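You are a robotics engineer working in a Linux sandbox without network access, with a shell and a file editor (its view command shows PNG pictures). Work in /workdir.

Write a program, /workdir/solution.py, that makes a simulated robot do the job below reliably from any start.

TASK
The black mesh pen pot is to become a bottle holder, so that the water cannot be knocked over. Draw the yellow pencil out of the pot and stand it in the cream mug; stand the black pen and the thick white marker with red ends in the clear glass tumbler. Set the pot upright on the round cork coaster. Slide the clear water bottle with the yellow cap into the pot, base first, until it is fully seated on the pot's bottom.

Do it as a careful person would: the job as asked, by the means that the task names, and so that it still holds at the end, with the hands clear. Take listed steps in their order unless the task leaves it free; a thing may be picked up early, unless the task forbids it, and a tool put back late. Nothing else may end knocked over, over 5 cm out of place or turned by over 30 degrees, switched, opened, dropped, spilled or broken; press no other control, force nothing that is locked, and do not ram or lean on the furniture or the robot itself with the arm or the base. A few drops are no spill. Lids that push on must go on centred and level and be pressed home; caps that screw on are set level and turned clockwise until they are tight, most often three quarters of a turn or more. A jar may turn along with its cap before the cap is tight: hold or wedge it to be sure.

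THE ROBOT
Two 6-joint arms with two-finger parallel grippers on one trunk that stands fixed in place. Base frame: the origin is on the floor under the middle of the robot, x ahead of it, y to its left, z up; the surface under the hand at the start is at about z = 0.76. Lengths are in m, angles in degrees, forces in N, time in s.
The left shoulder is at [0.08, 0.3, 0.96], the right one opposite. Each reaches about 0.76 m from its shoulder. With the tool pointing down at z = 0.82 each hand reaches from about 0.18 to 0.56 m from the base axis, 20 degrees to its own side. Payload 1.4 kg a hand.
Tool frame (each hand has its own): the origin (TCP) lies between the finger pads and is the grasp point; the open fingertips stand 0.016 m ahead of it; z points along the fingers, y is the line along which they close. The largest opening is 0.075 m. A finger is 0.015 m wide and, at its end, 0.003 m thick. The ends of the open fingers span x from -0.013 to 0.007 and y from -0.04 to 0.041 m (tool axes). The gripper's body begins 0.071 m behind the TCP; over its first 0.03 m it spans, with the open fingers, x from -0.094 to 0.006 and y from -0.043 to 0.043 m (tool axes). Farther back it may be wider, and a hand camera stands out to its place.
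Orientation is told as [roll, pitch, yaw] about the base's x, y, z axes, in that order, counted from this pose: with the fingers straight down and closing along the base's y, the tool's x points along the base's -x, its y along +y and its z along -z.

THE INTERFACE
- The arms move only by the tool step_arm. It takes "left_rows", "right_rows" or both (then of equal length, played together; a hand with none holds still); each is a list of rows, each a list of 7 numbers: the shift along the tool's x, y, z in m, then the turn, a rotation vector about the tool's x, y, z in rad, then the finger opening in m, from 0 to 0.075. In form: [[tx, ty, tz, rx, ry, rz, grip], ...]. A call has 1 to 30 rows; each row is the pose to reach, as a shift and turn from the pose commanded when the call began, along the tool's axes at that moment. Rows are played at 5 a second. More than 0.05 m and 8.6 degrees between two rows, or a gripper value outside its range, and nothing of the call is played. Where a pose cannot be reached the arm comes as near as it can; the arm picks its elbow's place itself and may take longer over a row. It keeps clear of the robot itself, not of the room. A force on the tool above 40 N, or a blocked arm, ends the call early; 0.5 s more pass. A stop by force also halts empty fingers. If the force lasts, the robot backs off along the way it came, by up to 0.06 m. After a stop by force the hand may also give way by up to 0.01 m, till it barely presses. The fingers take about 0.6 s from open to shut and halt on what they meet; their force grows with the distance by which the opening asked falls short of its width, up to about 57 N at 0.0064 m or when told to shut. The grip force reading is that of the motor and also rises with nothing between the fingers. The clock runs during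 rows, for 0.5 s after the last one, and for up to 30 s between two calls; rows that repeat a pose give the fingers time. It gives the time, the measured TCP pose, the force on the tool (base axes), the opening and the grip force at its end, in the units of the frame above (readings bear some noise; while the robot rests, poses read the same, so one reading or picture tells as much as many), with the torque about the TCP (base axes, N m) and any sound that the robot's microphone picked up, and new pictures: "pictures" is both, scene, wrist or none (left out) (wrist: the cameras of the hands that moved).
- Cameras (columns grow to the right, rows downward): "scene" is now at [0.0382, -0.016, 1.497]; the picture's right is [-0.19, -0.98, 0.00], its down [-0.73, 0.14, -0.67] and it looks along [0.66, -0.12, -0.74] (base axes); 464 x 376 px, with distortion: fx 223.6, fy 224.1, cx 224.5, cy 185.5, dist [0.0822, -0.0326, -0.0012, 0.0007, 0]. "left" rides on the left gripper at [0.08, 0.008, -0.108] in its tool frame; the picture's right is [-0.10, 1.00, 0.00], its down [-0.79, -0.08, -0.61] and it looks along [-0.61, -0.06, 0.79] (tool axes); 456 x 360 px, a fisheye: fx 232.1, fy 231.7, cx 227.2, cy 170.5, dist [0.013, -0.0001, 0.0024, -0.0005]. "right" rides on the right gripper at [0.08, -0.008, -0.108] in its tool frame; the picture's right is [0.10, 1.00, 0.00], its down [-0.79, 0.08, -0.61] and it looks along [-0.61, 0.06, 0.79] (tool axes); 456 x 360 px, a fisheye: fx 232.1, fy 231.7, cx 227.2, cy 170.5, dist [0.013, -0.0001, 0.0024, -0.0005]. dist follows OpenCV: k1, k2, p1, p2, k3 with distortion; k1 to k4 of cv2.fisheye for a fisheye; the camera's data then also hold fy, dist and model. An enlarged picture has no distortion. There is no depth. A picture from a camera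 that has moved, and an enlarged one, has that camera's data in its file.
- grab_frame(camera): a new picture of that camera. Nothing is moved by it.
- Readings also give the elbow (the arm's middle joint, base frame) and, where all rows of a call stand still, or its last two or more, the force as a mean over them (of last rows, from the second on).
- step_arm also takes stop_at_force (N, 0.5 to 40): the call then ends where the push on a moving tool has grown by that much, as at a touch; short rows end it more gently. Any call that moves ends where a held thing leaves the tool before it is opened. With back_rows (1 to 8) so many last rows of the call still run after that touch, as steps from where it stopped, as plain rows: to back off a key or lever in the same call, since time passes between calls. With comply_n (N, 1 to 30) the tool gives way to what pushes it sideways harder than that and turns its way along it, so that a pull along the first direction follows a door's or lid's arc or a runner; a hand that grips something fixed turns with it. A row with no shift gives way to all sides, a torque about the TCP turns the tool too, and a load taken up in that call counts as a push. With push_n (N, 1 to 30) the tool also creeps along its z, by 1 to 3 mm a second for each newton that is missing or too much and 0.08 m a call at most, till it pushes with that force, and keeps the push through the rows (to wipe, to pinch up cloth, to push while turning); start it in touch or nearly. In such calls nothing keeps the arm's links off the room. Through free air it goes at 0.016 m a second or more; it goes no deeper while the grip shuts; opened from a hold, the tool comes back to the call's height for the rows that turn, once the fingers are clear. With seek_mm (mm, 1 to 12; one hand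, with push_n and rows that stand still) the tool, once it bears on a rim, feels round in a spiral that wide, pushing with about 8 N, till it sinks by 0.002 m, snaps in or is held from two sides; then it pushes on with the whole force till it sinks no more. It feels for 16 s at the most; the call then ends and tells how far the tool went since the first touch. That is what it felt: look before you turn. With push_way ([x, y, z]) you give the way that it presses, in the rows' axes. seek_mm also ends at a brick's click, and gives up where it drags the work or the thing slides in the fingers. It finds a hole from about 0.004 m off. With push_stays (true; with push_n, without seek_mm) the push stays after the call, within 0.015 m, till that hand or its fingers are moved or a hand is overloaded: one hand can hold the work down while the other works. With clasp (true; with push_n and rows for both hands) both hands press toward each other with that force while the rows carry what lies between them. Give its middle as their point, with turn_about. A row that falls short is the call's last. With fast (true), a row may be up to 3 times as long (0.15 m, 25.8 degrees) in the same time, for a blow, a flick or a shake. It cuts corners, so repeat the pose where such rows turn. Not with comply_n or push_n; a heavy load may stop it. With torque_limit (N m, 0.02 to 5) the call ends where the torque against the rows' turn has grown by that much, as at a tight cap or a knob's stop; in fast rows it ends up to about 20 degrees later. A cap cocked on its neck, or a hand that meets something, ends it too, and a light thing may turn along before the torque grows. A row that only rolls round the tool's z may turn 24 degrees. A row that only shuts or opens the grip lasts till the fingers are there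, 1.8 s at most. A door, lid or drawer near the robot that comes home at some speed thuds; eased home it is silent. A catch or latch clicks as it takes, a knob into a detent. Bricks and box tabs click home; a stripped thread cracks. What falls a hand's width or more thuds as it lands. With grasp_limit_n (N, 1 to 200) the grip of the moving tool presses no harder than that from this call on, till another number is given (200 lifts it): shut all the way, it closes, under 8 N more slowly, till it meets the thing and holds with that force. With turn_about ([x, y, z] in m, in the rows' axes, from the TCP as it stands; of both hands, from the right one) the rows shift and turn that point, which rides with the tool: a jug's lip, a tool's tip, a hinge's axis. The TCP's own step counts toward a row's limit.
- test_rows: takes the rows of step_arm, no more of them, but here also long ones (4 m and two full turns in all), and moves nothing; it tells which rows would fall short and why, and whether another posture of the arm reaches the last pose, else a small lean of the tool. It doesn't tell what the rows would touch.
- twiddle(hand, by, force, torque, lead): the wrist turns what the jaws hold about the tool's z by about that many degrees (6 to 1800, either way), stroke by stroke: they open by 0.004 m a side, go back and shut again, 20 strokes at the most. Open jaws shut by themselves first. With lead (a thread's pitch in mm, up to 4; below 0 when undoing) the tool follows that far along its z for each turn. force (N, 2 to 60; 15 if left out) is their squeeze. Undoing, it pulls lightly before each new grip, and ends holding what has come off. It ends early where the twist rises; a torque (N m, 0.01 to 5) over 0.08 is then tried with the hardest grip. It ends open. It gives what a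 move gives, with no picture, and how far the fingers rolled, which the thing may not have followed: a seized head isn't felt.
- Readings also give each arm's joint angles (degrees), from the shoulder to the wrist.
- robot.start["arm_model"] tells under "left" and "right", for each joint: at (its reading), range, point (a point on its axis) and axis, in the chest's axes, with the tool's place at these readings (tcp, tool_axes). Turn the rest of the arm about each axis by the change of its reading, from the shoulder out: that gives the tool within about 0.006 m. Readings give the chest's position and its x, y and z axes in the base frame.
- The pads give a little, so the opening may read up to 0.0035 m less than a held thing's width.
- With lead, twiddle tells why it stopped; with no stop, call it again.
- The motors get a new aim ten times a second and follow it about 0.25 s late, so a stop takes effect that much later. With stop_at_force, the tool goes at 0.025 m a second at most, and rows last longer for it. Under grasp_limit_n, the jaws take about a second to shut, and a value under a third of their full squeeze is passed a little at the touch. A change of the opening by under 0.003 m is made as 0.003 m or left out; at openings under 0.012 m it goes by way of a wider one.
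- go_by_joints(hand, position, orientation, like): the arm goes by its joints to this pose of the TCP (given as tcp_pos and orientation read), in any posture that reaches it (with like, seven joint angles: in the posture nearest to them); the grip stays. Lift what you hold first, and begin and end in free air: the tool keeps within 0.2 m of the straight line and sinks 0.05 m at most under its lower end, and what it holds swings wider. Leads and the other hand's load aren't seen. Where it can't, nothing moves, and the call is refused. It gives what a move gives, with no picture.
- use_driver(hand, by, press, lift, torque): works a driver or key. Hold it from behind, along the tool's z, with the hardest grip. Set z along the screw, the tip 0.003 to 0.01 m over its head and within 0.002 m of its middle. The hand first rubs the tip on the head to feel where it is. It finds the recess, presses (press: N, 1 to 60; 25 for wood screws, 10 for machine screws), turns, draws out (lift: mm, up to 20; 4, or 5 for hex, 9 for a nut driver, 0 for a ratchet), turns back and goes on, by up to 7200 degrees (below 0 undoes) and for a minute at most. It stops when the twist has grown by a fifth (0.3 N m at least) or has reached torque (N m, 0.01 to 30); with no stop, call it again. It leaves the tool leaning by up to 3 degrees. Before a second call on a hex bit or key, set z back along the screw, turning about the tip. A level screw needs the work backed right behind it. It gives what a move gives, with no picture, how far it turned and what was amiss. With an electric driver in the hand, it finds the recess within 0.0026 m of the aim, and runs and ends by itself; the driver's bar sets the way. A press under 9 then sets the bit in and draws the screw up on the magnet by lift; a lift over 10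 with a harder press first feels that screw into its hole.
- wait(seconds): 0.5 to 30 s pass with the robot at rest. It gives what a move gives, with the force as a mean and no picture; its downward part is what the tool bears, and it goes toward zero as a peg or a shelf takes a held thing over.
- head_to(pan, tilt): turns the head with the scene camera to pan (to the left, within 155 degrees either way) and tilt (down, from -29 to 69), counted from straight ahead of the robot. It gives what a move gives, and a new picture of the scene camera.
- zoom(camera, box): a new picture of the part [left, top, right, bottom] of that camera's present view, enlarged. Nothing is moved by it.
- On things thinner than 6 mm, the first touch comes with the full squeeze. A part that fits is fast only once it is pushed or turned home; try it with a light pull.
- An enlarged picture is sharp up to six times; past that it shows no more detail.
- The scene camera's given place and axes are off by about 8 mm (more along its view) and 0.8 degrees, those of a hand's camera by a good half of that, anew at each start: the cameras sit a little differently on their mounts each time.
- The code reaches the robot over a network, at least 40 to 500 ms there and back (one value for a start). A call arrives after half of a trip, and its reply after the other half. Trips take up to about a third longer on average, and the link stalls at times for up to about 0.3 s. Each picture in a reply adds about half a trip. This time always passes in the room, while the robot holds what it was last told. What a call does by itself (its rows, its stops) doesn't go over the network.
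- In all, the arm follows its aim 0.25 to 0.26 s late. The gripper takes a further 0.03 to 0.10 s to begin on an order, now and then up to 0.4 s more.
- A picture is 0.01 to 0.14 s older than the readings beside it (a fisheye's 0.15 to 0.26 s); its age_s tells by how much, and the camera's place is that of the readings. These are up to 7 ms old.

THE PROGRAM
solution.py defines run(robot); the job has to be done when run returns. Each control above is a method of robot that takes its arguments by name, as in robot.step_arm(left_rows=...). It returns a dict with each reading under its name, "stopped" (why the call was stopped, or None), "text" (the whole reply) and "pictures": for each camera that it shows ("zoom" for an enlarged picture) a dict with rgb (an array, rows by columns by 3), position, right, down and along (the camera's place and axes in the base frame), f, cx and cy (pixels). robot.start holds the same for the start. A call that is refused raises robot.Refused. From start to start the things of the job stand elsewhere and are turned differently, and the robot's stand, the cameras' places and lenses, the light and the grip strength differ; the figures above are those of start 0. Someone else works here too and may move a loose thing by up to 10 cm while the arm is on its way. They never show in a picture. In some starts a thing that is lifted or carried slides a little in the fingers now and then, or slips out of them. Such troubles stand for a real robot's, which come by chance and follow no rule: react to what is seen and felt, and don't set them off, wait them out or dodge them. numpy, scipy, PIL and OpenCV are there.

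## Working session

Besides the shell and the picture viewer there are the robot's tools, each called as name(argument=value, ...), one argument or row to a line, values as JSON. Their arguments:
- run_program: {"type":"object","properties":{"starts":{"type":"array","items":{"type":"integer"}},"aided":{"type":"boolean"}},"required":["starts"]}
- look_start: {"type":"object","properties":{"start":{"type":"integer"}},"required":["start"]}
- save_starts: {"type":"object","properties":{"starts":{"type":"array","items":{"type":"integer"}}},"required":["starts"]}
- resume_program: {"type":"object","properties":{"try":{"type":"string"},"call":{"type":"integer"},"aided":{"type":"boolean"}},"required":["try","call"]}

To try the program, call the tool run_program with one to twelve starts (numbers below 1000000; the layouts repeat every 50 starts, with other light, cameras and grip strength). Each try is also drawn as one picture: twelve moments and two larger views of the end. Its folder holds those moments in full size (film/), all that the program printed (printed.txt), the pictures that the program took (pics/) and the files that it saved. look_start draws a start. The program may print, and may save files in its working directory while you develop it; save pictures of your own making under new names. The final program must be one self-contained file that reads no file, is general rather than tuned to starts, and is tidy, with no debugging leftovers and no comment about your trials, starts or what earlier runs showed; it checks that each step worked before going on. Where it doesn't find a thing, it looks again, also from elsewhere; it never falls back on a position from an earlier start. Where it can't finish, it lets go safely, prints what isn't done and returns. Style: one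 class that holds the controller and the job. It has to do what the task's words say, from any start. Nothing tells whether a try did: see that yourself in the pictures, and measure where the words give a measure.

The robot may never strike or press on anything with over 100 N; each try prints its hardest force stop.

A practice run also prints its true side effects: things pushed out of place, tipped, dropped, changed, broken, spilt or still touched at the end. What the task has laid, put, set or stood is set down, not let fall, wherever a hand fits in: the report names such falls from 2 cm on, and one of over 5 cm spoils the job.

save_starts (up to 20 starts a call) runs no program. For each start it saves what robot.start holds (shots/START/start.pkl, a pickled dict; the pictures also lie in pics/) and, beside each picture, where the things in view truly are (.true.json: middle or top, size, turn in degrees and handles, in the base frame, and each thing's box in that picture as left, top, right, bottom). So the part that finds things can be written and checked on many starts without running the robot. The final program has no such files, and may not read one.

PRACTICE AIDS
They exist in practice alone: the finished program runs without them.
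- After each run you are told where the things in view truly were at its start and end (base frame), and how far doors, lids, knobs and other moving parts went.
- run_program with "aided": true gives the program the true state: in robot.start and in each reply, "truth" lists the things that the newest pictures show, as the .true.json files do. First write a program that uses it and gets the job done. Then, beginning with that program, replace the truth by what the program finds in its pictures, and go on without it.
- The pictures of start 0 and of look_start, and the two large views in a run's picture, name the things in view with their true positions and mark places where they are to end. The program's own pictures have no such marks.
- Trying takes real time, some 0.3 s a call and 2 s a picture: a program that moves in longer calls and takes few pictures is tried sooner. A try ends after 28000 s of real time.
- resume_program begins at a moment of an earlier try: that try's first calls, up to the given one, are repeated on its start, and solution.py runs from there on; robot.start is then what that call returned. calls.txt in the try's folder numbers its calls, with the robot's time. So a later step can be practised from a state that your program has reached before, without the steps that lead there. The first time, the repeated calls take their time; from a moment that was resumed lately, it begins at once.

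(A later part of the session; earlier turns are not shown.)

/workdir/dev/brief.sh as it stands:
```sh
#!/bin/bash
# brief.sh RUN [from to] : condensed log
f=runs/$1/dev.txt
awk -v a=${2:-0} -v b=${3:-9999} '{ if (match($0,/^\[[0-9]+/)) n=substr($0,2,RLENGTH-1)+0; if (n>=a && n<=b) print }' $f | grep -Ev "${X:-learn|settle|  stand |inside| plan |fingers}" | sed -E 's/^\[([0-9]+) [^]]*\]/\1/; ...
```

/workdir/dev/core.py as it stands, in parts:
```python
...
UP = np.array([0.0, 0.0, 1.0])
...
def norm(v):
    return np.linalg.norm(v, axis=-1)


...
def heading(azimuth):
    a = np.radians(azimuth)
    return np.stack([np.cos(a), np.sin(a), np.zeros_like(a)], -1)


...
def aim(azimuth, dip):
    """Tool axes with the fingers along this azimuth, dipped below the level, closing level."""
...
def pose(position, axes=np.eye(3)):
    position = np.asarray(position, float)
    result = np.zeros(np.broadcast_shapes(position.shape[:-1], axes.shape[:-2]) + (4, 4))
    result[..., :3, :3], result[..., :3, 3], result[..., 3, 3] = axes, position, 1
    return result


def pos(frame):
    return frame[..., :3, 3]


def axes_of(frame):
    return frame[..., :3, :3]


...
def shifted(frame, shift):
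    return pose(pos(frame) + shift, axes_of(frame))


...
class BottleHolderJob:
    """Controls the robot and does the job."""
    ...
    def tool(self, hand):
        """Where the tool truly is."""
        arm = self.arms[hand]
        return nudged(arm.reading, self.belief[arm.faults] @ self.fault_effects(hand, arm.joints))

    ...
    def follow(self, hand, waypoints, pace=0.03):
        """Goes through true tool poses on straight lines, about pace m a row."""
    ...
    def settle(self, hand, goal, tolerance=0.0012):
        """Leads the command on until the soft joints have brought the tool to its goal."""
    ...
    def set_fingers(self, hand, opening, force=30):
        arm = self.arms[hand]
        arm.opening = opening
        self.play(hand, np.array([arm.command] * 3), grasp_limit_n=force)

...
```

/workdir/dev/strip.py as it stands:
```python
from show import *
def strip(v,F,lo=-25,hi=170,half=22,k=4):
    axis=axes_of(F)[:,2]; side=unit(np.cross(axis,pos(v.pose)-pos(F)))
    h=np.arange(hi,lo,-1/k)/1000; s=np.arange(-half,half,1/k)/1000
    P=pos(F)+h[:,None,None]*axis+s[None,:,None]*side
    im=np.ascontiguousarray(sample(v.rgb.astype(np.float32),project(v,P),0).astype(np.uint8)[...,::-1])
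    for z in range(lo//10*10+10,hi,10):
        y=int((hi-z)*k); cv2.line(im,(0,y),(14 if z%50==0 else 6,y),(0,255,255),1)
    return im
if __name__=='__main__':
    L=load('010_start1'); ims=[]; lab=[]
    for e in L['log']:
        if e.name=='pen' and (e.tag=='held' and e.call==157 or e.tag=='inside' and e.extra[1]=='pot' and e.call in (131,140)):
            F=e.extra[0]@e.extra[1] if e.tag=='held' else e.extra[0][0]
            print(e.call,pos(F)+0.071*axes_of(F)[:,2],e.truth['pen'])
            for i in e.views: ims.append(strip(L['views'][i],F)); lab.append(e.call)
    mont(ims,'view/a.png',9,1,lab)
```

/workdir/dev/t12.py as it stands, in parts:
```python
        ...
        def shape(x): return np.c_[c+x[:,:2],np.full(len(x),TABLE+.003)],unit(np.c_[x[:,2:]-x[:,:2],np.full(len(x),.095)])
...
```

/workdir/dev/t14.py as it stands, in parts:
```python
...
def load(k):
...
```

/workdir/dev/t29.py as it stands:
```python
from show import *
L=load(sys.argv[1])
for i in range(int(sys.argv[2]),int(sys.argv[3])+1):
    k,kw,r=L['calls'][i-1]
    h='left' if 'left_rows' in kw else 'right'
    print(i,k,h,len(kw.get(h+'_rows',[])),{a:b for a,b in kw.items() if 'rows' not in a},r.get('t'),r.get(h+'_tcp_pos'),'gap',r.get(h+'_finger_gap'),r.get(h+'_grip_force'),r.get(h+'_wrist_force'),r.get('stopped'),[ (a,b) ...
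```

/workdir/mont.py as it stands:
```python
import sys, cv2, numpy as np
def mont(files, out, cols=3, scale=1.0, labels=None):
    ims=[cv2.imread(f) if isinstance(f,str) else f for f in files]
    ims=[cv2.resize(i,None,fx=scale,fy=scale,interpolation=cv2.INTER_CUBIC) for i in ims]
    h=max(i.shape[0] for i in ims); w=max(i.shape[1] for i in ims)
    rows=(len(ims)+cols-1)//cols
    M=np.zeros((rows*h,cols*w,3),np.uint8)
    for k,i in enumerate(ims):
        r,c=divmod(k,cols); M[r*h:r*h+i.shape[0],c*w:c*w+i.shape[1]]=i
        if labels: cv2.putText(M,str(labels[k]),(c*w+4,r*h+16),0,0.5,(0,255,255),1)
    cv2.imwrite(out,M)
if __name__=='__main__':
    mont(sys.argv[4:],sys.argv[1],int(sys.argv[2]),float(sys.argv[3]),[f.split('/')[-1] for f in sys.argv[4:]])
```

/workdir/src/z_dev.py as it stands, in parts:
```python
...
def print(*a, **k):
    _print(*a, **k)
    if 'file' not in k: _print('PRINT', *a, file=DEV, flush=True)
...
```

```bash
cd /workdir && for s in 0 5; do echo == $s; W=140 dev/brief.sh 014_start$s 0 236 | grep -v STOCK; done; grep -E 'PICK|LIFTED|fingers' runs/012_start0/dev.txt | cut -c1-100
```

```text
== 0
37 PICK pencil right
50 LIFTED gap 0.0059
60 held pencil q 3.12 change [ 0.7 -1.1 3.8 0.3 -0.8 -0.4] [482.7 182.3 114.7] tilt 9
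60 centre [481.4 168.7 199.6] true [483. 163. 205.] z [0.879, 1.05]
69 held pencil q 1.87 change [ 1.8 0.1 3.6 -0.1 -1. -0. ] [480.9 186.9 23.8] tilt 10
69 centre [479.6 172.3 108.5] true [481. 165. 117.] z [0.791, 0.963]
72 SET DOWN
84 PICK marker left
97 LIFTED gap 0.0159
104 held marker q 2.08 change [-0.8 0.7 2.4 -0.4 -0.9 0.2] [631.3 173.7 119.7] tilt 9
104 centre [622.5 167. 186.2] true [625. 161. 188.] z [0.88, 1.017]
112 held marker q 1.91 change [-0.8 -0. -2.3 -0.1 -0.6 0.1] [627.8 180. 33.3] tilt 9
112 centre [620. 172.9 100. ] true [624. 167. 100.] z [0.791, 0.928]
115 SET DOWN
127 PICK pen left
135 MISS mug
140 LIFTED gap 0.0089
147 MISS mug
147 held pen q 2.35 change [-0.6 -0.5 -1.7 0.3 0. -0.6] [648.2 182. 122.1] tilt 9
147 centre [659.2 182.7 192.2] true [661. 176. 192.] z [0.881, 1.023]
159 held pen q 2.30 change [-1.1 -0.5 -1.1 0.1 -0.5 -0.2] [647.3 183.8 33.2] tilt 8
159 centre [657.8 184.3 103.4] true [661. 177. 101.] z [0.79, 0.933]
162 SET DOWN
174 PICK pot right
187 LIFTED gap 0.0054
197 held pot q 2.12 change [-4.4 -3.2 2.1 0.6 0.8 -1. ] [642.4 -24.6 35.4] tilt 1
197 centre [642.4 -23.5 84.4] true [643. -29. 85.] z [0.794, 0.896]
208 held pot q 1.85 change [ 1.2 -1.7 0.7 0.5 0.8 -0.6] [643.1 -27.2 14.2] tilt 1
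208 centre [643. -26.1 63.2] true [643. -31. 65.] z [0.774, 0.876]
212 SET DOWN
224 PICK bottle right
 TEXT 236 t: 457.5 right joints allow a turn about the tool's z of: [120.0, -110.0] stopped in row 10 (right hand): the held thing left the 
== 5
37 PICK pencil left
52 LIFTED gap 0.0063
59 held pencil q 3.38 change [-1.8 -0.4 -2.3 0. 0.4 -0. ] [642.1 238.2 125.9] tilt 9
59 centre [643. 224.7 210.8] true [645. 219. 210.] z [0.884, 1.056]
69 held pencil q 2.13 change [-0.3 0.4 5.3 -0.1 -2.7 0.1] [647.1 240. 23. ] tilt 8
69 centre [643.7 228.9 108.2] true [646. 223. 110.] z [0.784, 0.955]
72 SET DOWN
84 PICK marker right
92 MISS tumbler
102 LIFTED gap 0.0158
109 held marker q 2.08 change [ 0.8 1.6 2.4 -0.2 -0.2 0.1] [668.7 0.4 116.4] tilt 9
109 centre [658.2 0.2 183.1] true [657. -5. 183.] z [0.875, 1.012]
121 held marker q 2.03 change [ 0.1 0.3 -1.9 -0. 0.4 -0.1] [666. -1.3 32.8] tilt 9
121 centre [655.8 -0.8 99.5] true [655. -6. 100.] z [0.791, 0.928]
124 SET DOWN
136 PICK pen left
149 LIFTED gap 0.0112
156 held pen q 1.58 change [ 0.7 -0.7 0.1 0. 2.2 -0.3] [684. 10.5 118.6] tilt 10
156 centre [694.1 16.8 188.6] true [694. 12. 190.] z [0.879, 1.021]
166 held pen q 1.99 change [-1.5 0.5 0.1 -0. -0.6 -0.4] [683.7 9.6 32.3] tilt 9
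166 centre [691.4 18.4 102.4] true [691. 12. 103.] z [0.791, 0.934]
169 SET DOWN
181 PICK pot right
189 MISS tumbler
205 MISS pot
PRINT Setback: the pot was not found.
217 MISS pot
PRINT Setback: the pot was not found.
229 MISS pot
PRINT Setback: the pot was not found.
233 END
```

```bash
cd /workdir && ls runs/012_start0 runs/011_start0 runs/014_start0; head -c 600 runs/012_start0/printed.txt; grep -H -E 'PICK (bottle|pot)|LIFTED' runs/01[123]*/dev.txt | cut -c1-100 | grep -A1 -E 'PICK'; ls runs/015_start0/pics | head -30
```

```text
runs/011_start0:
calls.txt
dev.txt
film
film.png
log.pkl
pics
printed.txt
solution.py

runs/012_start0:
calls.txt
dev.txt
film
film.png
pics
printed.txt
solution.py

runs/014_start0:
calls.txt
dev.txt
film
film.png
log.pkl
pics
printed.txt
solution.py
runs/011_start0/dev.txt:[175 302/556s] PICK pot right
runs/011_start0/dev.txt:[188 339/591s] LIFTED gap 0.0057
runs/011_start0/dev.txt:[220 379/687s] PICK bottle right
runs/011_start0/dev.txt:[248 426/769s] PICK bottle right
runs/011_start1/dev.txt:[54 83/153s] LIFTED gap 0.0062
--
runs/011_start1/dev.txt:[178 273/533s] PICK pot right
runs/011_start1/dev.txt:[192 307/565s] LIFTED gap 0.0053
--
runs/011_start2/dev.txt:[180 228/474s] PICK pot right
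runs/011_start2/dev.txt:[198 260/507s] LIFTED gap 0.005
runs/011_start2/dev.txt:[230 292/585s] PICK bottle right
runs/011_start2/dev.txt:[251 326/630s] LIFTED gap 0.0599
--
runs/011_start3/dev.txt:[212 293/602s] PICK pot right
runs/011_start3/dev.txt:[231 331/646s] LIFTED gap 0.0054
274_right.json
274_right.png
275_right.json
275_right.png
276_right.json
276_right.png
278_right.json
278_right.png
279_right.json
279_right.png
280_right.json
280_right.png
281_right.json
281_right.png
282_right.json
282_right.png
283_right.json
283_right.png
284_right.json
284_right.png
285_right.json
285_right.png
286_right.json
286_right.png
```

```bash
cd /workdir && X='learn|settle|  stand |inside| plan ' W=200 dev/brief.sh 011_start0 220 300; python3 dev/t29.py 011_start0 228 275 | grep 'step_arm right' | cut -c1-170; cat runs/012_start0/dev.txt | head -30
```

```text
220 STOCK [{'bottle': 'pot'}]
220 PICK bottle right
222 fingers right 0.075 gap 0.0748
233 fingers right 0.0 gap 0.0589
PRINT Setback: the bottle is not in the fingers.
 TEXT 236 t: 422.2 right joints allow a turn about the tool's z of: [130.0, -100.0] stopped in row 4 (right hand): the held thing left the tool; the commanded pose is now the measured one
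PRINT Setback: the right arm was stopped: stopped in row 4 (right hand): the held thing left the tool; the commanded pose is now the measured one.
248 STOCK [{'bottle': 'pot'}]
248 PICK bottle right
250 fingers right 0.075 gap 0.0751
260 fingers right 0.0 gap 0.0583
PRINT Setback: the bottle is not in the fingers.
 TEXT 263 t: 467.2 right joints allow a turn about the tool's z of: [130.0, -100.0] stopped in row 4 (right hand): the held thing left the tool; the commanded pose is now the measured one
PRINT Setback: the right arm was stopped: stopped in row 4 (right hand): the held thing left the tool; the commanded pose is now the measured one.
263 END
230 step_arm right 7 {} 408.4 [0.4928, -0.2703, 0.8805] gap 0.0748 0.1 [-3.8, -0.4, 1.3] None []
231 step_arm right 2 {} 409.8 [0.4977, -0.2699, 0.8858] gap 0.0748 0.0 [-2.2, 0.0, 0.8] None []
232 step_arm right 9 {} 412.6 [0.5362, -0.2659, 0.8632] gap 0.0748 0.0 [-3.7, -1.3, 1.8] None []
233 step_arm right 3 {'grasp_limit_n': 40} 415.4 [0.5367, -0.2648, 0.8632] gap 0.0589 33.9 [-3.0, -0.1, 1.0] None []
234 step_arm right 5 {} 417.4 [0.5274, -0.2656, 0.8646] gap 0.0589 33.7 [0.8, -0.2, -6.6] None []
236 step_arm right 11 {} 422.2 [0.464, -0.2831, 0.9561] gap 0.0 2.0 [-1.4, -0.1, -0.1] stopped in row 4 (right hand): the held thing left the tool; the commanded pose is 
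238 step_arm right 8 {} 426.4 [0.3266, -0.3173, 1.0775] gap 0.0 1.6 [-1.9, 2.6, -4.7] None []
250 step_arm right 3 {'grasp_limit_n': 30} 443.8 [0.3267, -0.3171, 1.0782] gap 0.0751 0.0 [-0.8, 1.1, -1.0] None []
251 step_arm right 9 {} 446.8 [0.444, -0.2763, 0.9012] gap 0.0751 0.0 [-1.1, -1.6, 2.2] None []
257 step_arm right 7 {} 454.0 [0.465, -0.271, 0.8817] gap 0.0751 0.1 [-2.8, -0.8, 1.4] None []
258 step_arm right 2 {} 455.4 [0.4681, -0.2702, 0.885] gap 0.0751 0.1 [-3.2, -0.7, 1.6] None []
259 step_arm right 9 {} 458.2 [0.5075, -0.2649, 0.8627] gap 0.0751 0.0 [-2.5, -1.0, 1.7] None []
260 step_arm right 3 {'grasp_limit_n': 40} 460.8 [0.5076, -0.2643, 0.8627] gap 0.0583 36.3 [-2.4, -0.4, 1.6] None []
261 step_arm right 5 {} 462.8 [0.4979, -0.2654, 0.8646] gap 0.0583 36.6 [-0.3, -0.1, -5.7] None []
263 step_arm right 10 {} 467.2 [0.4426, -0.2823, 0.9586] gap 0.0119 0.1 [-0.6, 1.2, -0.4] stopped in row 4 (right hand): the held thing left the tool; the commanded pose 
45 0 (0, 0, 0) [ 0.1 -0.3 -1.5] [-0.1  0.9 -0.2] 1 [ 0.2 -0.1 -1. ]
45 0 (0, 0, -0.03) [0.6 0.6 0.5] [ 0.1 -0.  -0. ] 0 [0.6 0.6 0.5]
45 0 (0.015, 0, -0.01) [-3.3  0.4  1.5] [ 0.1 -0.2  0.1] 2 [-0.6  0.1 -1.5]
45 0 (0, 0.005, 0) [-0.4 -0.7 -1.5] [-0.   0.1  0.2] 1 [ 0.5 -0.1 -0.2]
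45 0 (-0.004, 0, 0) [4.3 0.2 0.1] [ 0.  -0.2  0.2] 3 [ 0.   0.  -0.2]
45 0 (0, 0, 0.03) [-2.5  0.  -4.6] [ 0.   0.2 -0.1] 4 [-0.7  0.1  2.2]
45 0 (0, 0, -0.02) [0.7 0.1 3.4] [-0.1 -0.   0. ] 2 [-0.4  0.1 -1.3]
45 0.6 (0, 0, 0) [ 0.1  0.7 -3.6] [-0.1  0.4 -0.2] 1 [-0.3  0.1 -1.4]
45 0.6 (0, 0, -0.03) [-0.3 -0.8  2.2] [0.1 0.  0.1] 1 [-0.2  0.1 -0.1]
45 0.6 (0.015, 0, -0.01) [-3.1  0.3 -1.5] [0.1 0.2 0.2] 1 [-0.9  0.2 -0.6]
45 0.6 (0, 0.005, 0) [ 0.3 -0.1  0. ] [-0.1 -0.   0.1] 0 [ 0.3 -0.1  0. ]
45 0.6 (-0.004, 0, 0) [ 4.  -0.1  0.4] [-0.1 -0.   0.1] 2 [-1.1  0.  -0.2]
45 0.6 (0, 0, 0.03) [-1.4 -0.6 -1. ] [-0.  -0.3 -0.2] 1 [0.  0.1 0.7]
45 0.6 (0, 0, -0.02) [-0.2 -0.5  3.2] [ 0.   0.1 -0.2] 2 [ 0.2  0.1 -1.5]
45 1.0 (0, 0, 0) [-0.3  0.5 -1.9] [ 0.   0.2 -0.3] 1 [ 0.  -0.4  0. ]
45 1.0 (0, 0, -0.03) [-0.7  0.1  1.6] [ 0.  -0.1  0.1] 0 [-0.7  0.1  1.6]
45 1.0 (0.015, 0, -0.01) [-3.   0.  -1.9] [-0.1  0.6  0. ] 2 [-0.2  0.7 -0.1]
45 1.0 (0, 0.005, 0) [1.6 0.6 1.6] [-0.2 -0.6  0.4] 2 [ 0.4 -0.5  0.3]
45 1.0 (-0.004, 0, 0) [2.1 0.3 0.9] [ 0.1 -0.   0. ] 1 [-0.1  0.2  0.5]
45 1.0 (0, 0, 0.03) [-0.2 -0.1 -1. ] [-0.1  0.  -0.1] 0 [-0.2 -0.1 -1. ]
45 1.0 (0, 0, -0.02) [-0.9  0.   0.5] [-0.1  0.4 -0.1] 3 [ 0.3 -0.2 -1.1]
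25 0 (0, 0, 0) [-3.8 -1.8  1.7] [-0.   0.2  0. ] 1 [-0.2 -0.3  0.5]
25 0 (0, 0, -0.03) [ 1.8 -0.1  6.5] [ 0.1 -0.6  0.1] 3 [ 0.1  0.  -0.1]
25 0 (0.015, 0, -0.01) [-0.7  1.1  1.2] [-0.3  0.1 -0.3] 4 [1.  0.3 1.4]
25 0 (0, 0.005, 0) [ 0.7 -2.5  1.2] [ 0.1 -0.3  0.4] 1 [ 0.6 -0.6  0.7]
25 0 (-0.004, 0, 0) [ 2.1 -0.8 -6.6] [-0.2  0.5 -0.3] 3 [-0.6  0.   1.3]
25 0 (0, 0, 0.03) [ 0.   0.6 -0.3] [ 0.1 -0.3 -0. ] 0 [ 0.   0.6 -0.3]
25 0 (0, 0, -0.02) [-0.3  0.6  3.4] [ 0.1 -0.2 -0. ] 3 [-0.9  0.2  0.9]
25 0.6 (0, 0, 0) [ 1.   1.3 -7.1] [ 0.   0.6 -0.1] 4 [-0.9  0.6 -0.9]
25 0.6 (0, 0, -0.03) [-0.4 -0.3  2.9] [-0.1 -0.1 -0.1] 1 [-0.8 -0.4  1.4]Traceback (most recent call last):
  File "/workdir/dev/t29.py", line 4, in <module>
    k,kw,r=L['calls'][i-1]
           ~~~~~~~~~~^^^^^
IndexError: list index out of range
```

```bash
cd /workdir && cat > dev/t30.py <<'E'
from strip import *
ims=[];lab=[]
for run in sys.argv[1:]:
  L=load(run); n=0
  for e in L['log']:
    if e.name=='bottle' and e.tag=='standing' and len(e.views)==3 and e.extra[1]>1.2 and n<1 and norm((pos(e.extra[0])-pos(L['views'][e.views[1]].pose)))<0.3:
        n+=1
        for i in e.views[:2]:
            im=strip(L['views'][i],e.extra[0],-10,230,45,3.5)
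            for x in (-32,32): im[::4,int((45+x)*3.5)]=(0,0,255)
            ims.append(im); lab.append(e.call)
mont(ims[:6],'view/a.png',6,1,lab)
E
python3 dev/t30.py 014_start0 014_start4 014_start7
```

```text
(no output)
```

View /workdir/view/a.png

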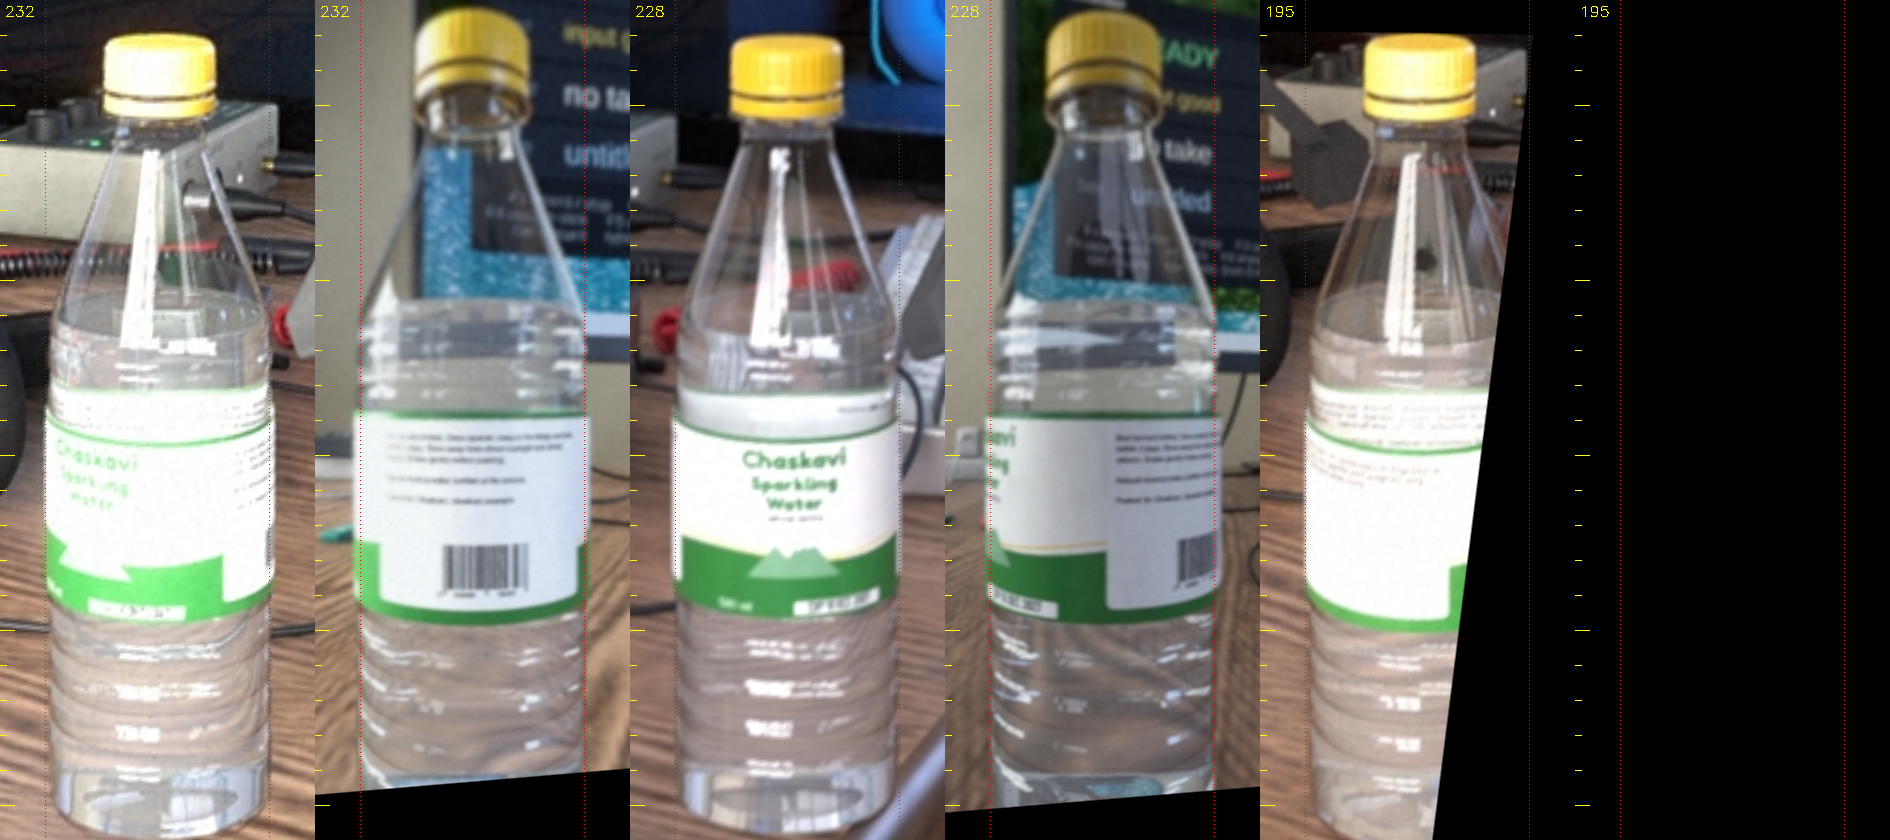

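```bash
cd /workdir && cat > solution.py <<'E'
import numpy as np
from scipy.spatial.transform import Rotation
def run(robot):
    r=robot.start
    R=Rotation.from_euler('xyz',r['right_orientation'],degrees=True).as_matrix()@np.diag([-1,1,-1])
    def go(v,g,n=4,**k):
        r=robot.step_arm(right_rows=[[*(R.T@np.array(v)*(i+1)/n),0,0,0,g] for i in range(n)],**k); return r
    def show(tag):
        r=robot.step_arm(right_rows=[[0,0,0,0,0,0,0.0]],pictures='wrist')
        t=[a for a in r['truth'] if a['name'] in('water bottle',)]
        print(tag,r['t'],r['right_tcp_pos'],r['right_finger_gap'],r['right_grip_force'],[(a['centre'],a['tilt']) for a in t])
    z=0
    for dz,f in ((-0.03,40),(-0.012,40),(-0.006,40),(0,200),(0,40)):
        go([0,0,dz-z],0.075); z=dz
        go([0,0,0],0.0,4,grasp_limit_n=f); show('grip %s %s'%(dz,f))
        r=go([0.03,0,0.07],0.0,10); print(r['stopped']); show('  up')
        if r['stopped']: break
        go([-0.03,0,-0.07],0.0,14); show('  down'); go([0,0,0],0.075)
E
```

```text
(no output)
```

resume_program(
  try="014_start0",
  call=234,
  aided=true,
)

```text
start 0: the program ran to its end; ended at 514 s after 29 calls; force stops 0; side effects: water is still touched; water/cap is still touched; picture: runs/016_start0/film.png
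truly, at the start (base frame, m): pencil middle [0.432, 0.029, 0.849], turned 48.0 degrees; mug middle [0.497, 0.199, 0.807], turned 33.0 degrees; marker pen middle [0.469, 0.047, 0.831], turned -86.0 degrees; tumbler middle [0.637, 0.178, 0.806], turned -93.0 degrees; pen middle [0.461, 0.026, 0.835], turned 103.0 degrees; pen pot middle [0.453, 0.053, 0.809], turned 168.0 degrees; coaster middle [0.642, -0.032, 0.763], turned 167.0 degrees; water bottle middle [0.524, -0.266, 0.866], turned 167.0 degrees; lid middle [0.524, -0.266, 0.97], turned 167.0 degrees; backtick key middle [0.49, -0.571, 0.792], slid to -0.0 (shut 0.0, open 0.004); escape key middle [0.514, -0.566, 0.795], slid to -0.0 (shut 0.0, open 0.004); tab key middle [0.473, -0.58, 0.79], slid to -0.0 (shut 0.0, open 0.004); control key middle [0.417, -0.589, 0.785], slid to -0.0 (shut 0.0, open 0.004); caps lock key middle [0.455, -0.586, 0.788], slid to -0.0 (shut 0.0, open 0.004); shift key middle [0.437, -0.595, 0.787], slid to -0.0 (shut 0.0, open 0.004); one key middle [0.494, -0.59, 0.792], slid to -0.0 (shut 0.0, open 0.004)
truly, at the end (base frame, m): pencil middle [0.479, 0.158, 0.85], turned 81.0 degrees; mug middle [0.497, 0.199, 0.807], turned 33.0 degrees; marker pen middle [0.613, 0.175, 0.839], turned 0.0 degrees; tumbler middle [0.637, 0.178, 0.806], turned -93.0 degrees; pen middle [0.666, 0.177, 0.841], turned 178.0 degrees; pen pot middle [0.644, -0.031, 0.815], turned 174.0 degrees; coaster middle [0.642, -0.032, 0.763], turned 167.0 degrees; water bottle middle [0.504, -0.265, 0.869], turned 165.0 degrees; lid middle [0.522, -0.266, 0.971], turned 165.0 degrees; headphones middle [0.688, -0.528, 0.802], turned -90.0 degrees; headphone lead middle [0.67, -0.517, 0.77]; monitor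 power button middle [0.856, -0.433, 0.896], slid to -0.0 (shut 0.0, open 0.002); memory stick middle [0.85, -0.153, 0.764], turned -78.0 degrees; caps lock key middle [0.455, -0.586, 0.788], slid to -0.0 (shut 0.0, open 0.004); memory stick middle [0.85, -0.102, 0.764], turned -103.0 degrees; shift key middle [0.437, -0.595, 0.787], slid to -0.0 (shut 0.0, open 0.004)
truly, parts that move: backtick key slides from 0 (shut) to 4 (open) mm: -0 at the start, -0 to -0 on the way, -0 at the end; escape key slides from 0 (shut) to 4 (open) mm: -0 at the start, -0 to -0 on the way, -0 at the end; tab key slides from 0 (shut) to 4 (open) mm: -0 at the start, -0 to -0 on the way, -0 at the end; control key slides from 0 (shut) to 4 (open) mm: -0 at the start, -0 to -0 on the way, -0 at the end; caps lock key slides from 0 (shut) to 4 (open) mm: -0 at the start, -0 to -0 on the way, -0 at the end; shift key slides from 0 (shut) to 4 (open) mm: -0 at the start, -0 to -0 on the way, -0 at the end; one key slides from 0 (shut) to 4 (open) mm: -0 at the start, -0 to -0 on the way, -0 at the end; monitor power button slides from 0 (shut) to 2 (open) mm: -0 at the start, -0 to -0 on the way, -0 at the end
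grip -0.03 40 456.9 [0.5404, -0.2642, 0.8334] 0.0581 36.8 [([0.524, -0.266, 0.866], 0)]
None
  up 461.9 [0.547, -0.2652, 0.8593] 0.0581 35.3 [([0.531, -0.266, 0.887], 6)]
  down 467.2 [0.5416, -0.2643, 0.8378] 0.0578 35.7 [([0.524, -0.266, 0.867], 0)]
grip -0.012 40 475.0 [0.5401, -0.2642, 0.8452] 0.0581 38.0 [([0.524, -0.266, 0.867], 0)]
None
  up 479.4 [0.5491, -0.2651, 0.8777] 0.0567 33.1 [([0.517, -0.267, 0.869], 9)]
  down 484.7 [0.5527, -0.262, 0.8771] 0.0567 33.0 [([0.519, -0.266, 0.869], 9)]
grip -0.006 40 492.4 [0.5402, -0.2636, 0.8538] 0.0567 33.8 [([0.511, -0.267, 0.868], 5)]
None
  up 496.9 [0.5488, -0.2646, 0.8849] 0.0567 33.2 [([0.521, -0.266, 0.9], 13)]
  down 502.2 [0.5359, -0.2628, 0.8541] 0.0567 33.3 [([0.507, -0.266, 0.869], 11)]
grip 0 200 509.5 [0.5374, -0.2636, 0.8549] 0.0548 57.9 [([0.502, -0.267, 0.869], 9)]
stopped in row 10 (right hand): the held thing left the tool; the commanded pose is now the measured one
  up 513.9 [0.563, -0.2607, 0.9165] 0.0254 56.9 [([0.504, -0.265, 0.869], 10)]
```

```bash
cd /workdir && cp dev/core.py solution.py && cat >> solution.py <<'E'
import pickle
def run(robot):
    st=pickle.load(open('/workdir/shots/0/start.pkl','rb')) if 'arm_model' not in robot.start else robot.start
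    robot.start={**st,**robot.start}
    job=BottleHolderJob(robot); h='right'; arm=job.arms[h]; T0=job.tool(h)
    def show():
        r=robot.grab_frame(camera='right'); t=[a for a in r['truth'] if a['name']=='water bottle'][0]
        return 'rel %.0f z %.0f tilt %d gap %.1f|'%(1000*(pos(job.tool(h))[2]-t['centre'][2]),1000*(t['centre'][2]-0.866),t['tilt'],1000*arm.gap)
    for dz,f in ((-0.045,40),(-0.045,40),(-0.045,20),(-0.03,40),(-0.03,40),(-0.03,20),(-0.02,40),(-0.02,40),(-0.01,40),(-0.01,40),(0,20),(0,40)):
        G=shifted(T0,dz*UP); job.follow(h,[G],0.01); job.settle(h,G,0.002); job.set_fingers(h,0.0,f); out=[show()]
        arm.load=4.5; job.follow(h,[shifted(G,0.02*UP)],0.005); out.append(show())
        job.follow(h,[shifted(G,0.03*UP)],0.005); out.append(show())
        job.follow(h,[shifted(G,0.002*UP)],0.005); arm.load=0; job.follow(h,[G],0.003); out.append(show()); job.set_fingers(h,0.075)
        print(dz,f,*out)
E
```

```text
(no output)
```

resume_program(
  try="014_start0",
  call=234,
  aided=true,
)

```text
start 0: the program crashed; ended at 685 s after 122 calls; force stops 0; side effects: water/cap is still touched; picture: runs/017_start0/film.png
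truly, at the start (base frame, m): pencil middle [0.432, 0.029, 0.849], turned 48.0 degrees; mug middle [0.497, 0.199, 0.807], turned 33.0 degrees; marker pen middle [0.469, 0.047, 0.831], turned -86.0 degrees; tumbler middle [0.637, 0.178, 0.806], turned -93.0 degrees; pen middle [0.461, 0.026, 0.835], turned 103.0 degrees; pen pot middle [0.453, 0.053, 0.809], turned 168.0 degrees; coaster middle [0.642, -0.032, 0.763], turned 167.0 degrees; water bottle middle [0.524, -0.266, 0.866], turned 167.0 degrees; lid middle [0.524, -0.266, 0.97], turned 167.0 degrees; backtick key middle [0.49, -0.571, 0.792], slid to -0.0 (shut 0.0, open 0.004); escape key middle [0.514, -0.566, 0.795], slid to -0.0 (shut 0.0, open 0.004); tab key middle [0.473, -0.58, 0.79], slid to -0.0 (shut 0.0, open 0.004); control key middle [0.417, -0.589, 0.785], slid to -0.0 (shut 0.0, open 0.004); caps lock key middle [0.455, -0.586, 0.788], slid to -0.0 (shut 0.0, open 0.004); shift key middle [0.437, -0.595, 0.787], slid to -0.0 (shut 0.0, open 0.004); one key middle [0.494, -0.59, 0.792], slid to -0.0 (shut 0.0, open 0.004)
truly, at the end (base frame, m): pencil middle [0.479, 0.158, 0.85], turned 81.0 degrees; mug middle [0.497, 0.199, 0.807], turned 33.0 degrees; marker pen middle [0.613, 0.175, 0.839], turned 0.0 degrees; tumbler middle [0.637, 0.178, 0.806], turned -93.0 degrees; pen middle [0.666, 0.177, 0.841], turned 178.0 degrees; pen pot middle [0.644, -0.031, 0.815], turned 174.0 degrees; coaster middle [0.642, -0.032, 0.763], turned 167.0 degrees; water bottle middle [0.523, -0.27, 0.866], turned 170.0 degrees; lid middle [0.523, -0.27, 0.97], turned 170.0 degrees; headphones middle [0.688, -0.528, 0.802], turned -90.0 degrees; headphone lead middle [0.67, -0.517, 0.77]; monitor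 power button middle [0.856, -0.433, 0.896], slid to -0.0 (shut 0.0, open 0.002); memory stick middle [0.85, -0.153, 0.764], turned -78.0 degrees; memory stick middle [0.85, -0.102, 0.764], turned -103.0 degrees; shift key middle [0.437, -0.595, 0.787], slid to -0.0 (shut 0.0, open 0.004); control key middle [0.417, -0.589, 0.785], slid to -0.0 (shut 0.0, open 0.004)
truly, parts that move: backtick key slides from 0 (shut) to 4 (open) mm: -0 at the start, -0 to -0 on the way, -0 at the end; escape key slides from 0 (shut) to 4 (open) mm: -0 at the start, -0 to -0 on the way, -0 at the end; tab key slides from 0 (shut) to 4 (open) mm: -0 at the start, -0 to -0 on the way, -0 at the end; control key slides from 0 (shut) to 4 (open) mm: -0 at the start, -0 to -0 on the way, -0 at the end; caps lock key slides from 0 (shut) to 4 (open) mm: -0 at the start, -0 to -0 on the way, -0 at the end; shift key slides from 0 (shut) to 4 (open) mm: -0 at the start, -0 to -0 on the way, -0 at the end; one key slides from 0 (shut) to 4 (open) mm: -0 at the start, -0 to -0 on the way, -0 at the end; function one key slides from 0 (shut) to 4 (open) mm: -0 at the start, -0 to -0 on the way, -0 at the end
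-0.045 40 rel -51 z 1 tilt 0 gap 58.3| rel -50 z 20 tilt 0 gap 58.3| rel -49 z 27 tilt 0 gap 58.3| rel -51 z 1 tilt 0 gap 58.3|
-0.045 40 rel -51 z 0 tilt 0 gap 58.6| rel -51 z 22 tilt 1 gap 58.6| rel -51 z 32 tilt 0 gap 58.6| rel -52 z 1 tilt 0 gap 58.6|
-0.045 20 rel -50 z 0 tilt 0 gap 59.7| rel -7 z 1 tilt 0 gap 58.3| rel -7 z 1 tilt 1 gap 58.3| rel -8 z 2 tilt 3 gap 58.3|
-0.03 40 rel -36 z 1 tilt 0 gap 58.9| rel -35 z 19 tilt 0 gap 58.6| rel -34 z 30 tilt 0 gap 58.6| rel -36 z 1 tilt 1 gap 58.6|
-0.03 40 rel -36 z 1 tilt 0 gap 58.6| rel -35 z 19 tilt 0 gap 58.6| rel -34 z 31 tilt 1 gap 58.6| rel -36 z 1 tilt 0 gap 58.6|
-0.03 20 rel -37 z 1 tilt 0 gap 59.7| rel -35 z 21 tilt 0 gap 59.7| rel -35 z 31 tilt 1 gap 59.7| rel -36 z 1 tilt 1 gap 59.7|
-0.02 40 rel -27 z 1 tilt 0 gap 58.1| rel -26 z 22 tilt 0 gap 58.1| rel -25 z 32 tilt 1 gap 58.1| rel -27 z 1 tilt 0 gap 58.1|
-0.02 40 rel -26 z 1 tilt 0 gap 58.1| rel -24 z 20 tilt 0 gap 58.1| rel -24 z 31 tilt 0 gap 58.1| rel -26 z 1 tilt 1 gap 58.1|
-0.01 40 rel -17 z 1 tilt 1 gap 57.8| rel -16 z 23 tilt 1 gap 57.8| rel -16 z 33 tilt 1 gap 57.8| rel -17 z 1 tilt 1 gap 57.8|
-0.01 40 rel -16 z 1 tilt 2 gap 57.5| rel -16 z 23 tilt 1 gap 57.5| rel -15 z 33 tilt 1 gap 57.5| rel -17 z 1 tilt 2 gap 57.5|
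Traceback (most recent call last):
  File "solution.py", line 1343, in run
    arm.load=4.5; job.follow(h,[shifted(G,0.02*UP)],0.005); out.append(show())
                  ~~~~~~~~~~^^^^^^^^^^^^^^^^^^^^^^^^^^^^^^
  File "solution.py", line 795, in follow
    self.play(hand, np.array(commands[1:] + commands[-1:]))
    ~~~~~~~~~^^^^^^^^^^^^^^^^^^^^^^^^^^^^^^^^^^^^^^^^^^^^^^
  File "solution.py", line 782, in play
    raise RuntimeError(f"the {hand} arm was stopped: {reply['stopped']}")
RuntimeError: the right arm was stopped: stopped in row 9 (right hand): the held thing left the tool; the commanded pose is now the measured one
```

```bash
cd /workdir && python3 - <<'E'
import pickle
L=pickle.load(open('runs/014_start0/log.pkl','rb'))
s=open('dev/core.py').read()+'''
BELIEF=np.array(%r)
def run(robot):
    import pickle
    st=pickle.load(open('/workdir/shots/0/start.pkl','rb')) if 'arm_model' not in robot.start else robot.start
    robot.start={**st,**robot.start}
    job=BottleHolderJob(robot); job.belief=BELIEF; h='right'; arm=job.arms[h]
    def true():
        r=robot.grab_frame(camera='left'); return [a for a in r['truth'] if a['name']=='water bottle'][0]
    def show():
        t=true()
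        return 'h %%.0f z %%.0f tilt %%d gap %%.1f|'%%(1000*(pos(job.tool(h))[2]-t['centre'][2])+106,1000*(t['centre'][2]-0.866),t['tilt'],1000*arm.gap)
    job.follow(h,[shifted(job.tool(h),-0.07*axes_of(job.tool(h))[:,2])],0.01)
    for H,short,dip,f in ((204,0,20,40),(204,0,20,15),(204,0,40,40),(196,0,20,40),(196,0,20,10),(190,0,20,40),(190,0,20,10),(190,8,20,40),(190,8,20,10),(190,8,40,40),(190,8,40,10),(184,8,20,40),(184,0,20,40),(184,0,40,40),(184,0,40,10),(178,0,20,40)):
        c=np.array(true()['centre'])+[0.0023,0.0034,0]
        G=pose(np.r_[c[:2],0.76+H/1000]-short/1000*heading(8),aim(8,dip)); S=shifted(G,-0.05*axes_of(G)[:,2]+0.01*UP)
        job.follow(h,[S,G],0.012); job.settle(h,G,0.002); job.set_fingers(h,0.0,f); out=[show()]
        try:
            arm.load=4.5; job.follow(h,[shifted(G,0.015*UP)],0.005); out.append(show())
            job.follow(h,[shifted(G,0.015*UP+[0,0.03,0]),shifted(G,0.015*UP+[0.03,0,0]),shifted(G,0.015*UP)],0.02); out.append(show())
            job.follow(h,[shifted(G,0.002*UP)],0.005); arm.load=0; job.follow(h,[G],0.003); out.append(show())
        except RuntimeError as e: out.append('SLIP'); arm.load=0
        job.set_fingers(h,0.06); job.follow(h,[S],0.012)
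        print(H,short,dip,f,*out)
''' % L['belief'].tolist()
open('solution.py','w').write(s)
E
```

```text
(no output)
```

resume_program(
  try="014_start0",
  call=234,
  aided=true,
)

```text
start 0: the program ran to its end; ended at 888 s after 205 calls; force stops 0; side effects: none; picture: runs/018_start0/film.png
truly, at the start (base frame, m): pencil middle [0.432, 0.029, 0.849], turned 48.0 degrees; mug middle [0.497, 0.199, 0.807], turned 33.0 degrees; marker pen middle [0.469, 0.047, 0.831], turned -86.0 degrees; tumbler middle [0.637, 0.178, 0.806], turned -93.0 degrees; pen middle [0.461, 0.026, 0.835], turned 103.0 degrees; pen pot middle [0.453, 0.053, 0.809], turned 168.0 degrees; coaster middle [0.642, -0.032, 0.763], turned 167.0 degrees; water bottle middle [0.524, -0.266, 0.866], turned 167.0 degrees; lid middle [0.524, -0.266, 0.97], turned 167.0 degrees; backtick key middle [0.49, -0.571, 0.792], slid to -0.0 (shut 0.0, open 0.004); escape key middle [0.514, -0.566, 0.795], slid to -0.0 (shut 0.0, open 0.004); tab key middle [0.473, -0.58, 0.79], slid to -0.0 (shut 0.0, open 0.004); control key middle [0.417, -0.589, 0.785], slid to -0.0 (shut 0.0, open 0.004); caps lock key middle [0.455, -0.586, 0.788], slid to -0.0 (shut 0.0, open 0.004); shift key middle [0.437, -0.595, 0.787], slid to -0.0 (shut 0.0, open 0.004); one key middle [0.494, -0.59, 0.792], slid to -0.0 (shut 0.0, open 0.004)
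truly, at the end (base frame, m): pencil middle [0.479, 0.158, 0.85], turned 81.0 degrees; mug middle [0.497, 0.199, 0.807], turned 33.0 degrees; marker pen middle [0.613, 0.175, 0.839], turned 0.0 degrees; tumbler middle [0.637, 0.178, 0.806], turned -93.0 degrees; pen middle [0.666, 0.177, 0.841], turned 178.0 degrees; pen pot middle [0.644, -0.031, 0.815], turned 174.0 degrees; coaster middle [0.642, -0.032, 0.763], turned 167.0 degrees; water bottle middle [0.466, -0.273, 0.866], turned 161.0 degrees; lid middle [0.466, -0.273, 0.97], turned 161.0 degrees; control key middle [0.417, -0.589, 0.785], slid to -0.0 (shut 0.0, open 0.004); shift key middle [0.437, -0.595, 0.787], slid to -0.0 (shut 0.0, open 0.004); a key middle [0.46, -0.612, 0.788], slid to -0.0 (shut 0.0, open 0.004); meta key middle [0.422, -0.612, 0.785], slid to -0.0 (shut 0.0, open 0.004); headphones middle [0.688, -0.528, 0.802], turned -90.0 degrees; w key middle [0.482, -0.622, 0.79], slid to -0.0 (shut 0.0, open 0.004); headphone lead middle [0.67, -0.517, 0.77]
truly, parts that move: backtick key slides from 0 (shut) to 4 (open) mm: -0 at the start, -0 to -0 on the way, -0 at the end; escape key slides from 0 (shut) to 4 (open) mm: -0 at the start, -0 to -0 on the way, -0 at the end; tab key slides from 0 (shut) to 4 (open) mm: -0 at the start, -0 to -0 on the way, -0 at the end; control key slides from 0 (shut) to 4 (open) mm: -0 at the start, -0 to -0 on the way, -0 at the end; caps lock key slides from 0 (shut) to 4 (open) mm: -0 at the start, -0 to -0 on the way, -0 at the end; shift key slides from 0 (shut) to 4 (open) mm: -0 at the start, -0 to -0 on the way, -0 at the end; one key slides from 0 (shut) to 4 (open) mm: -0 at the start, -0 to -0 on the way, -0 at the end; function one key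 slides from 0 (shut) to 4 (open) mm: -0 at the start, -0 to -0 on the way, -0 at the end
204 0 20 40 h 202 z 1 tilt 0 gap 29.7| h 200 z 17 tilt 1 gap 29.7| h 200 z 19 tilt 1 gap 29.7| h 202 z 1 tilt 0 gap 29.7|
204 0 20 15 h 204 z 1 tilt 0 gap 30.0| h 202 z 18 tilt 1 gap 30.0| h 202 z 20 tilt 1 gap 30.0| h 204 z 1 tilt 1 gap 30.0|
204 0 40 40 h 203 z 1 tilt 0 gap 29.4| h 202 z 16 tilt 1 gap 29.4| h 202 z 19 tilt 0 gap 29.4| h 203 z 1 tilt 1 gap 29.4|
196 0 20 40 h 197 z 0 tilt 0 gap 29.4| h 194 z 18 tilt 1 gap 29.4| h 195 z 20 tilt 1 gap 29.4| h 196 z 1 tilt 1 gap 29.4|
196 0 20 10 h 198 z 0 tilt 0 gap 29.7| h 196 z 17 tilt 1 gap 29.7| h 196 z 18 tilt 1 gap 29.7| h 198 z 1 tilt 0 gap 29.7|
190 0 20 40 h 190 z 1 tilt 0 gap 29.2| h 189 z 18 tilt 1 gap 29.2| h 189 z 19 tilt 1 gap 29.2| h 190 z 1 tilt 1 gap 29.2|
190 0 20 10 h 191 z 1 tilt 0 gap 29.4| h 190 z 17 tilt 1 gap 29.4| h 189 z 18 tilt 1 gap 29.4| h 191 z 1 tilt 1 gap 29.4|
190 8 20 40 h 191 z 1 tilt 0 gap 29.7| h 190 z 16 tilt 0 gap 29.7| h 189 z 19 tilt 1 gap 29.7| h 191 z 1 tilt 1 gap 29.7|
190 8 20 10 h 189 z 0 tilt 0 gap 31.3| SLIP
190 8 40 40 h 193 z 1 tilt 0 gap 29.7| h 192 z 12 tilt 0 gap 29.7| h 192 z 15 tilt 1 gap 29.7| h 193 z 1 tilt 1 gap 29.7|
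190 8 40 10 h 189 z 1 tilt 0 gap 34.0| h 192 z 13 tilt 1 gap 30.0| h 192 z 15 tilt 1 gap 30.0| h 193 z 1 tilt 1 gap 29.7|
184 8 20 40 h 187 z 1 tilt 0 gap 31.1| h 186 z 15 tilt 1 gap 30.5| h 186 z 15 tilt 1 gap 30.5| h 188 z 1 tilt 1 gap 30.5|
184 0 20 40 h 186 z 1 tilt 0 gap 29.7| h 185 z 16 tilt 0 gap 29.4| h 185 z 21 tilt 1 gap 29.4| h 186 z 1 tilt 1 gap 29.4|
184 0 40 40 h 187 z 1 tilt 0 gap 28.9| h 186 z 13 tilt 0 gap 28.9| h 186 z 16 tilt 1 gap 28.9| h 187 z 1 tilt 1 gap 28.9|
184 0 40 10 h 185 z 1 tilt 0 gap 32.7| h 193 z 6 tilt 1 gap 28.6| h 194 z 9 tilt 1 gap 28.4| h 194 z 1 tilt 1 gap 28.4|
178 0 20 40 h 180 z 1 tilt 0 gap 32.7| h 183 z 12 tilt 0 gap 29.2| h 184 z 17 tilt 0 gap 29.2| h 185 z 1 tilt 1 gap 29.2|
```

```bash
cd /workdir && ls runs/014_start5/pics | tail -40 | grep png | tr '\n' ' '; ls runs/014_start5/film; python3 - <<'E'
import cv2,glob,sys
sys.path.insert(0,'.')
from mont import mont
f=sorted(glob.glob('runs/014_start5/pics/*right.png'))[-1]; z=sorted(glob.glob('runs/014_start5/pics/*zoom.png'))
ims=[cv2.imread(f)]+[cv2.imread(x) for x in z[-8:]]
ims=[cv2.resize(i,None,fx=400/i.shape[0],fy=400/i.shape[0]) for i in ims]
mont([ims[0],ims[5],ims[6]],'view/a.png',3,1.3,['r','a','b'])
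E
```

```text
245_zoom.png 246_zoom.png 247_zoom.png 248_zoom.png 249_zoom.png 250_zoom.png 251_left.png 252_zoom.png 253_right.png 254_zoom.png 257_zoom.png 258_zoom.png 259_zoom.png 260_zoom.png 261_zoom.png 262_zoom.png 263_left.png 264_zoom.png 265_right.png 266_zoom.png 00_0s.png
01_18s.png
02_34s.png
03_62s.png
04_82s.png
05_98s.png
06_123s.png
07_146s.png
08_175s.png
09_223s.png
10_266s.png
11_312s.png
```

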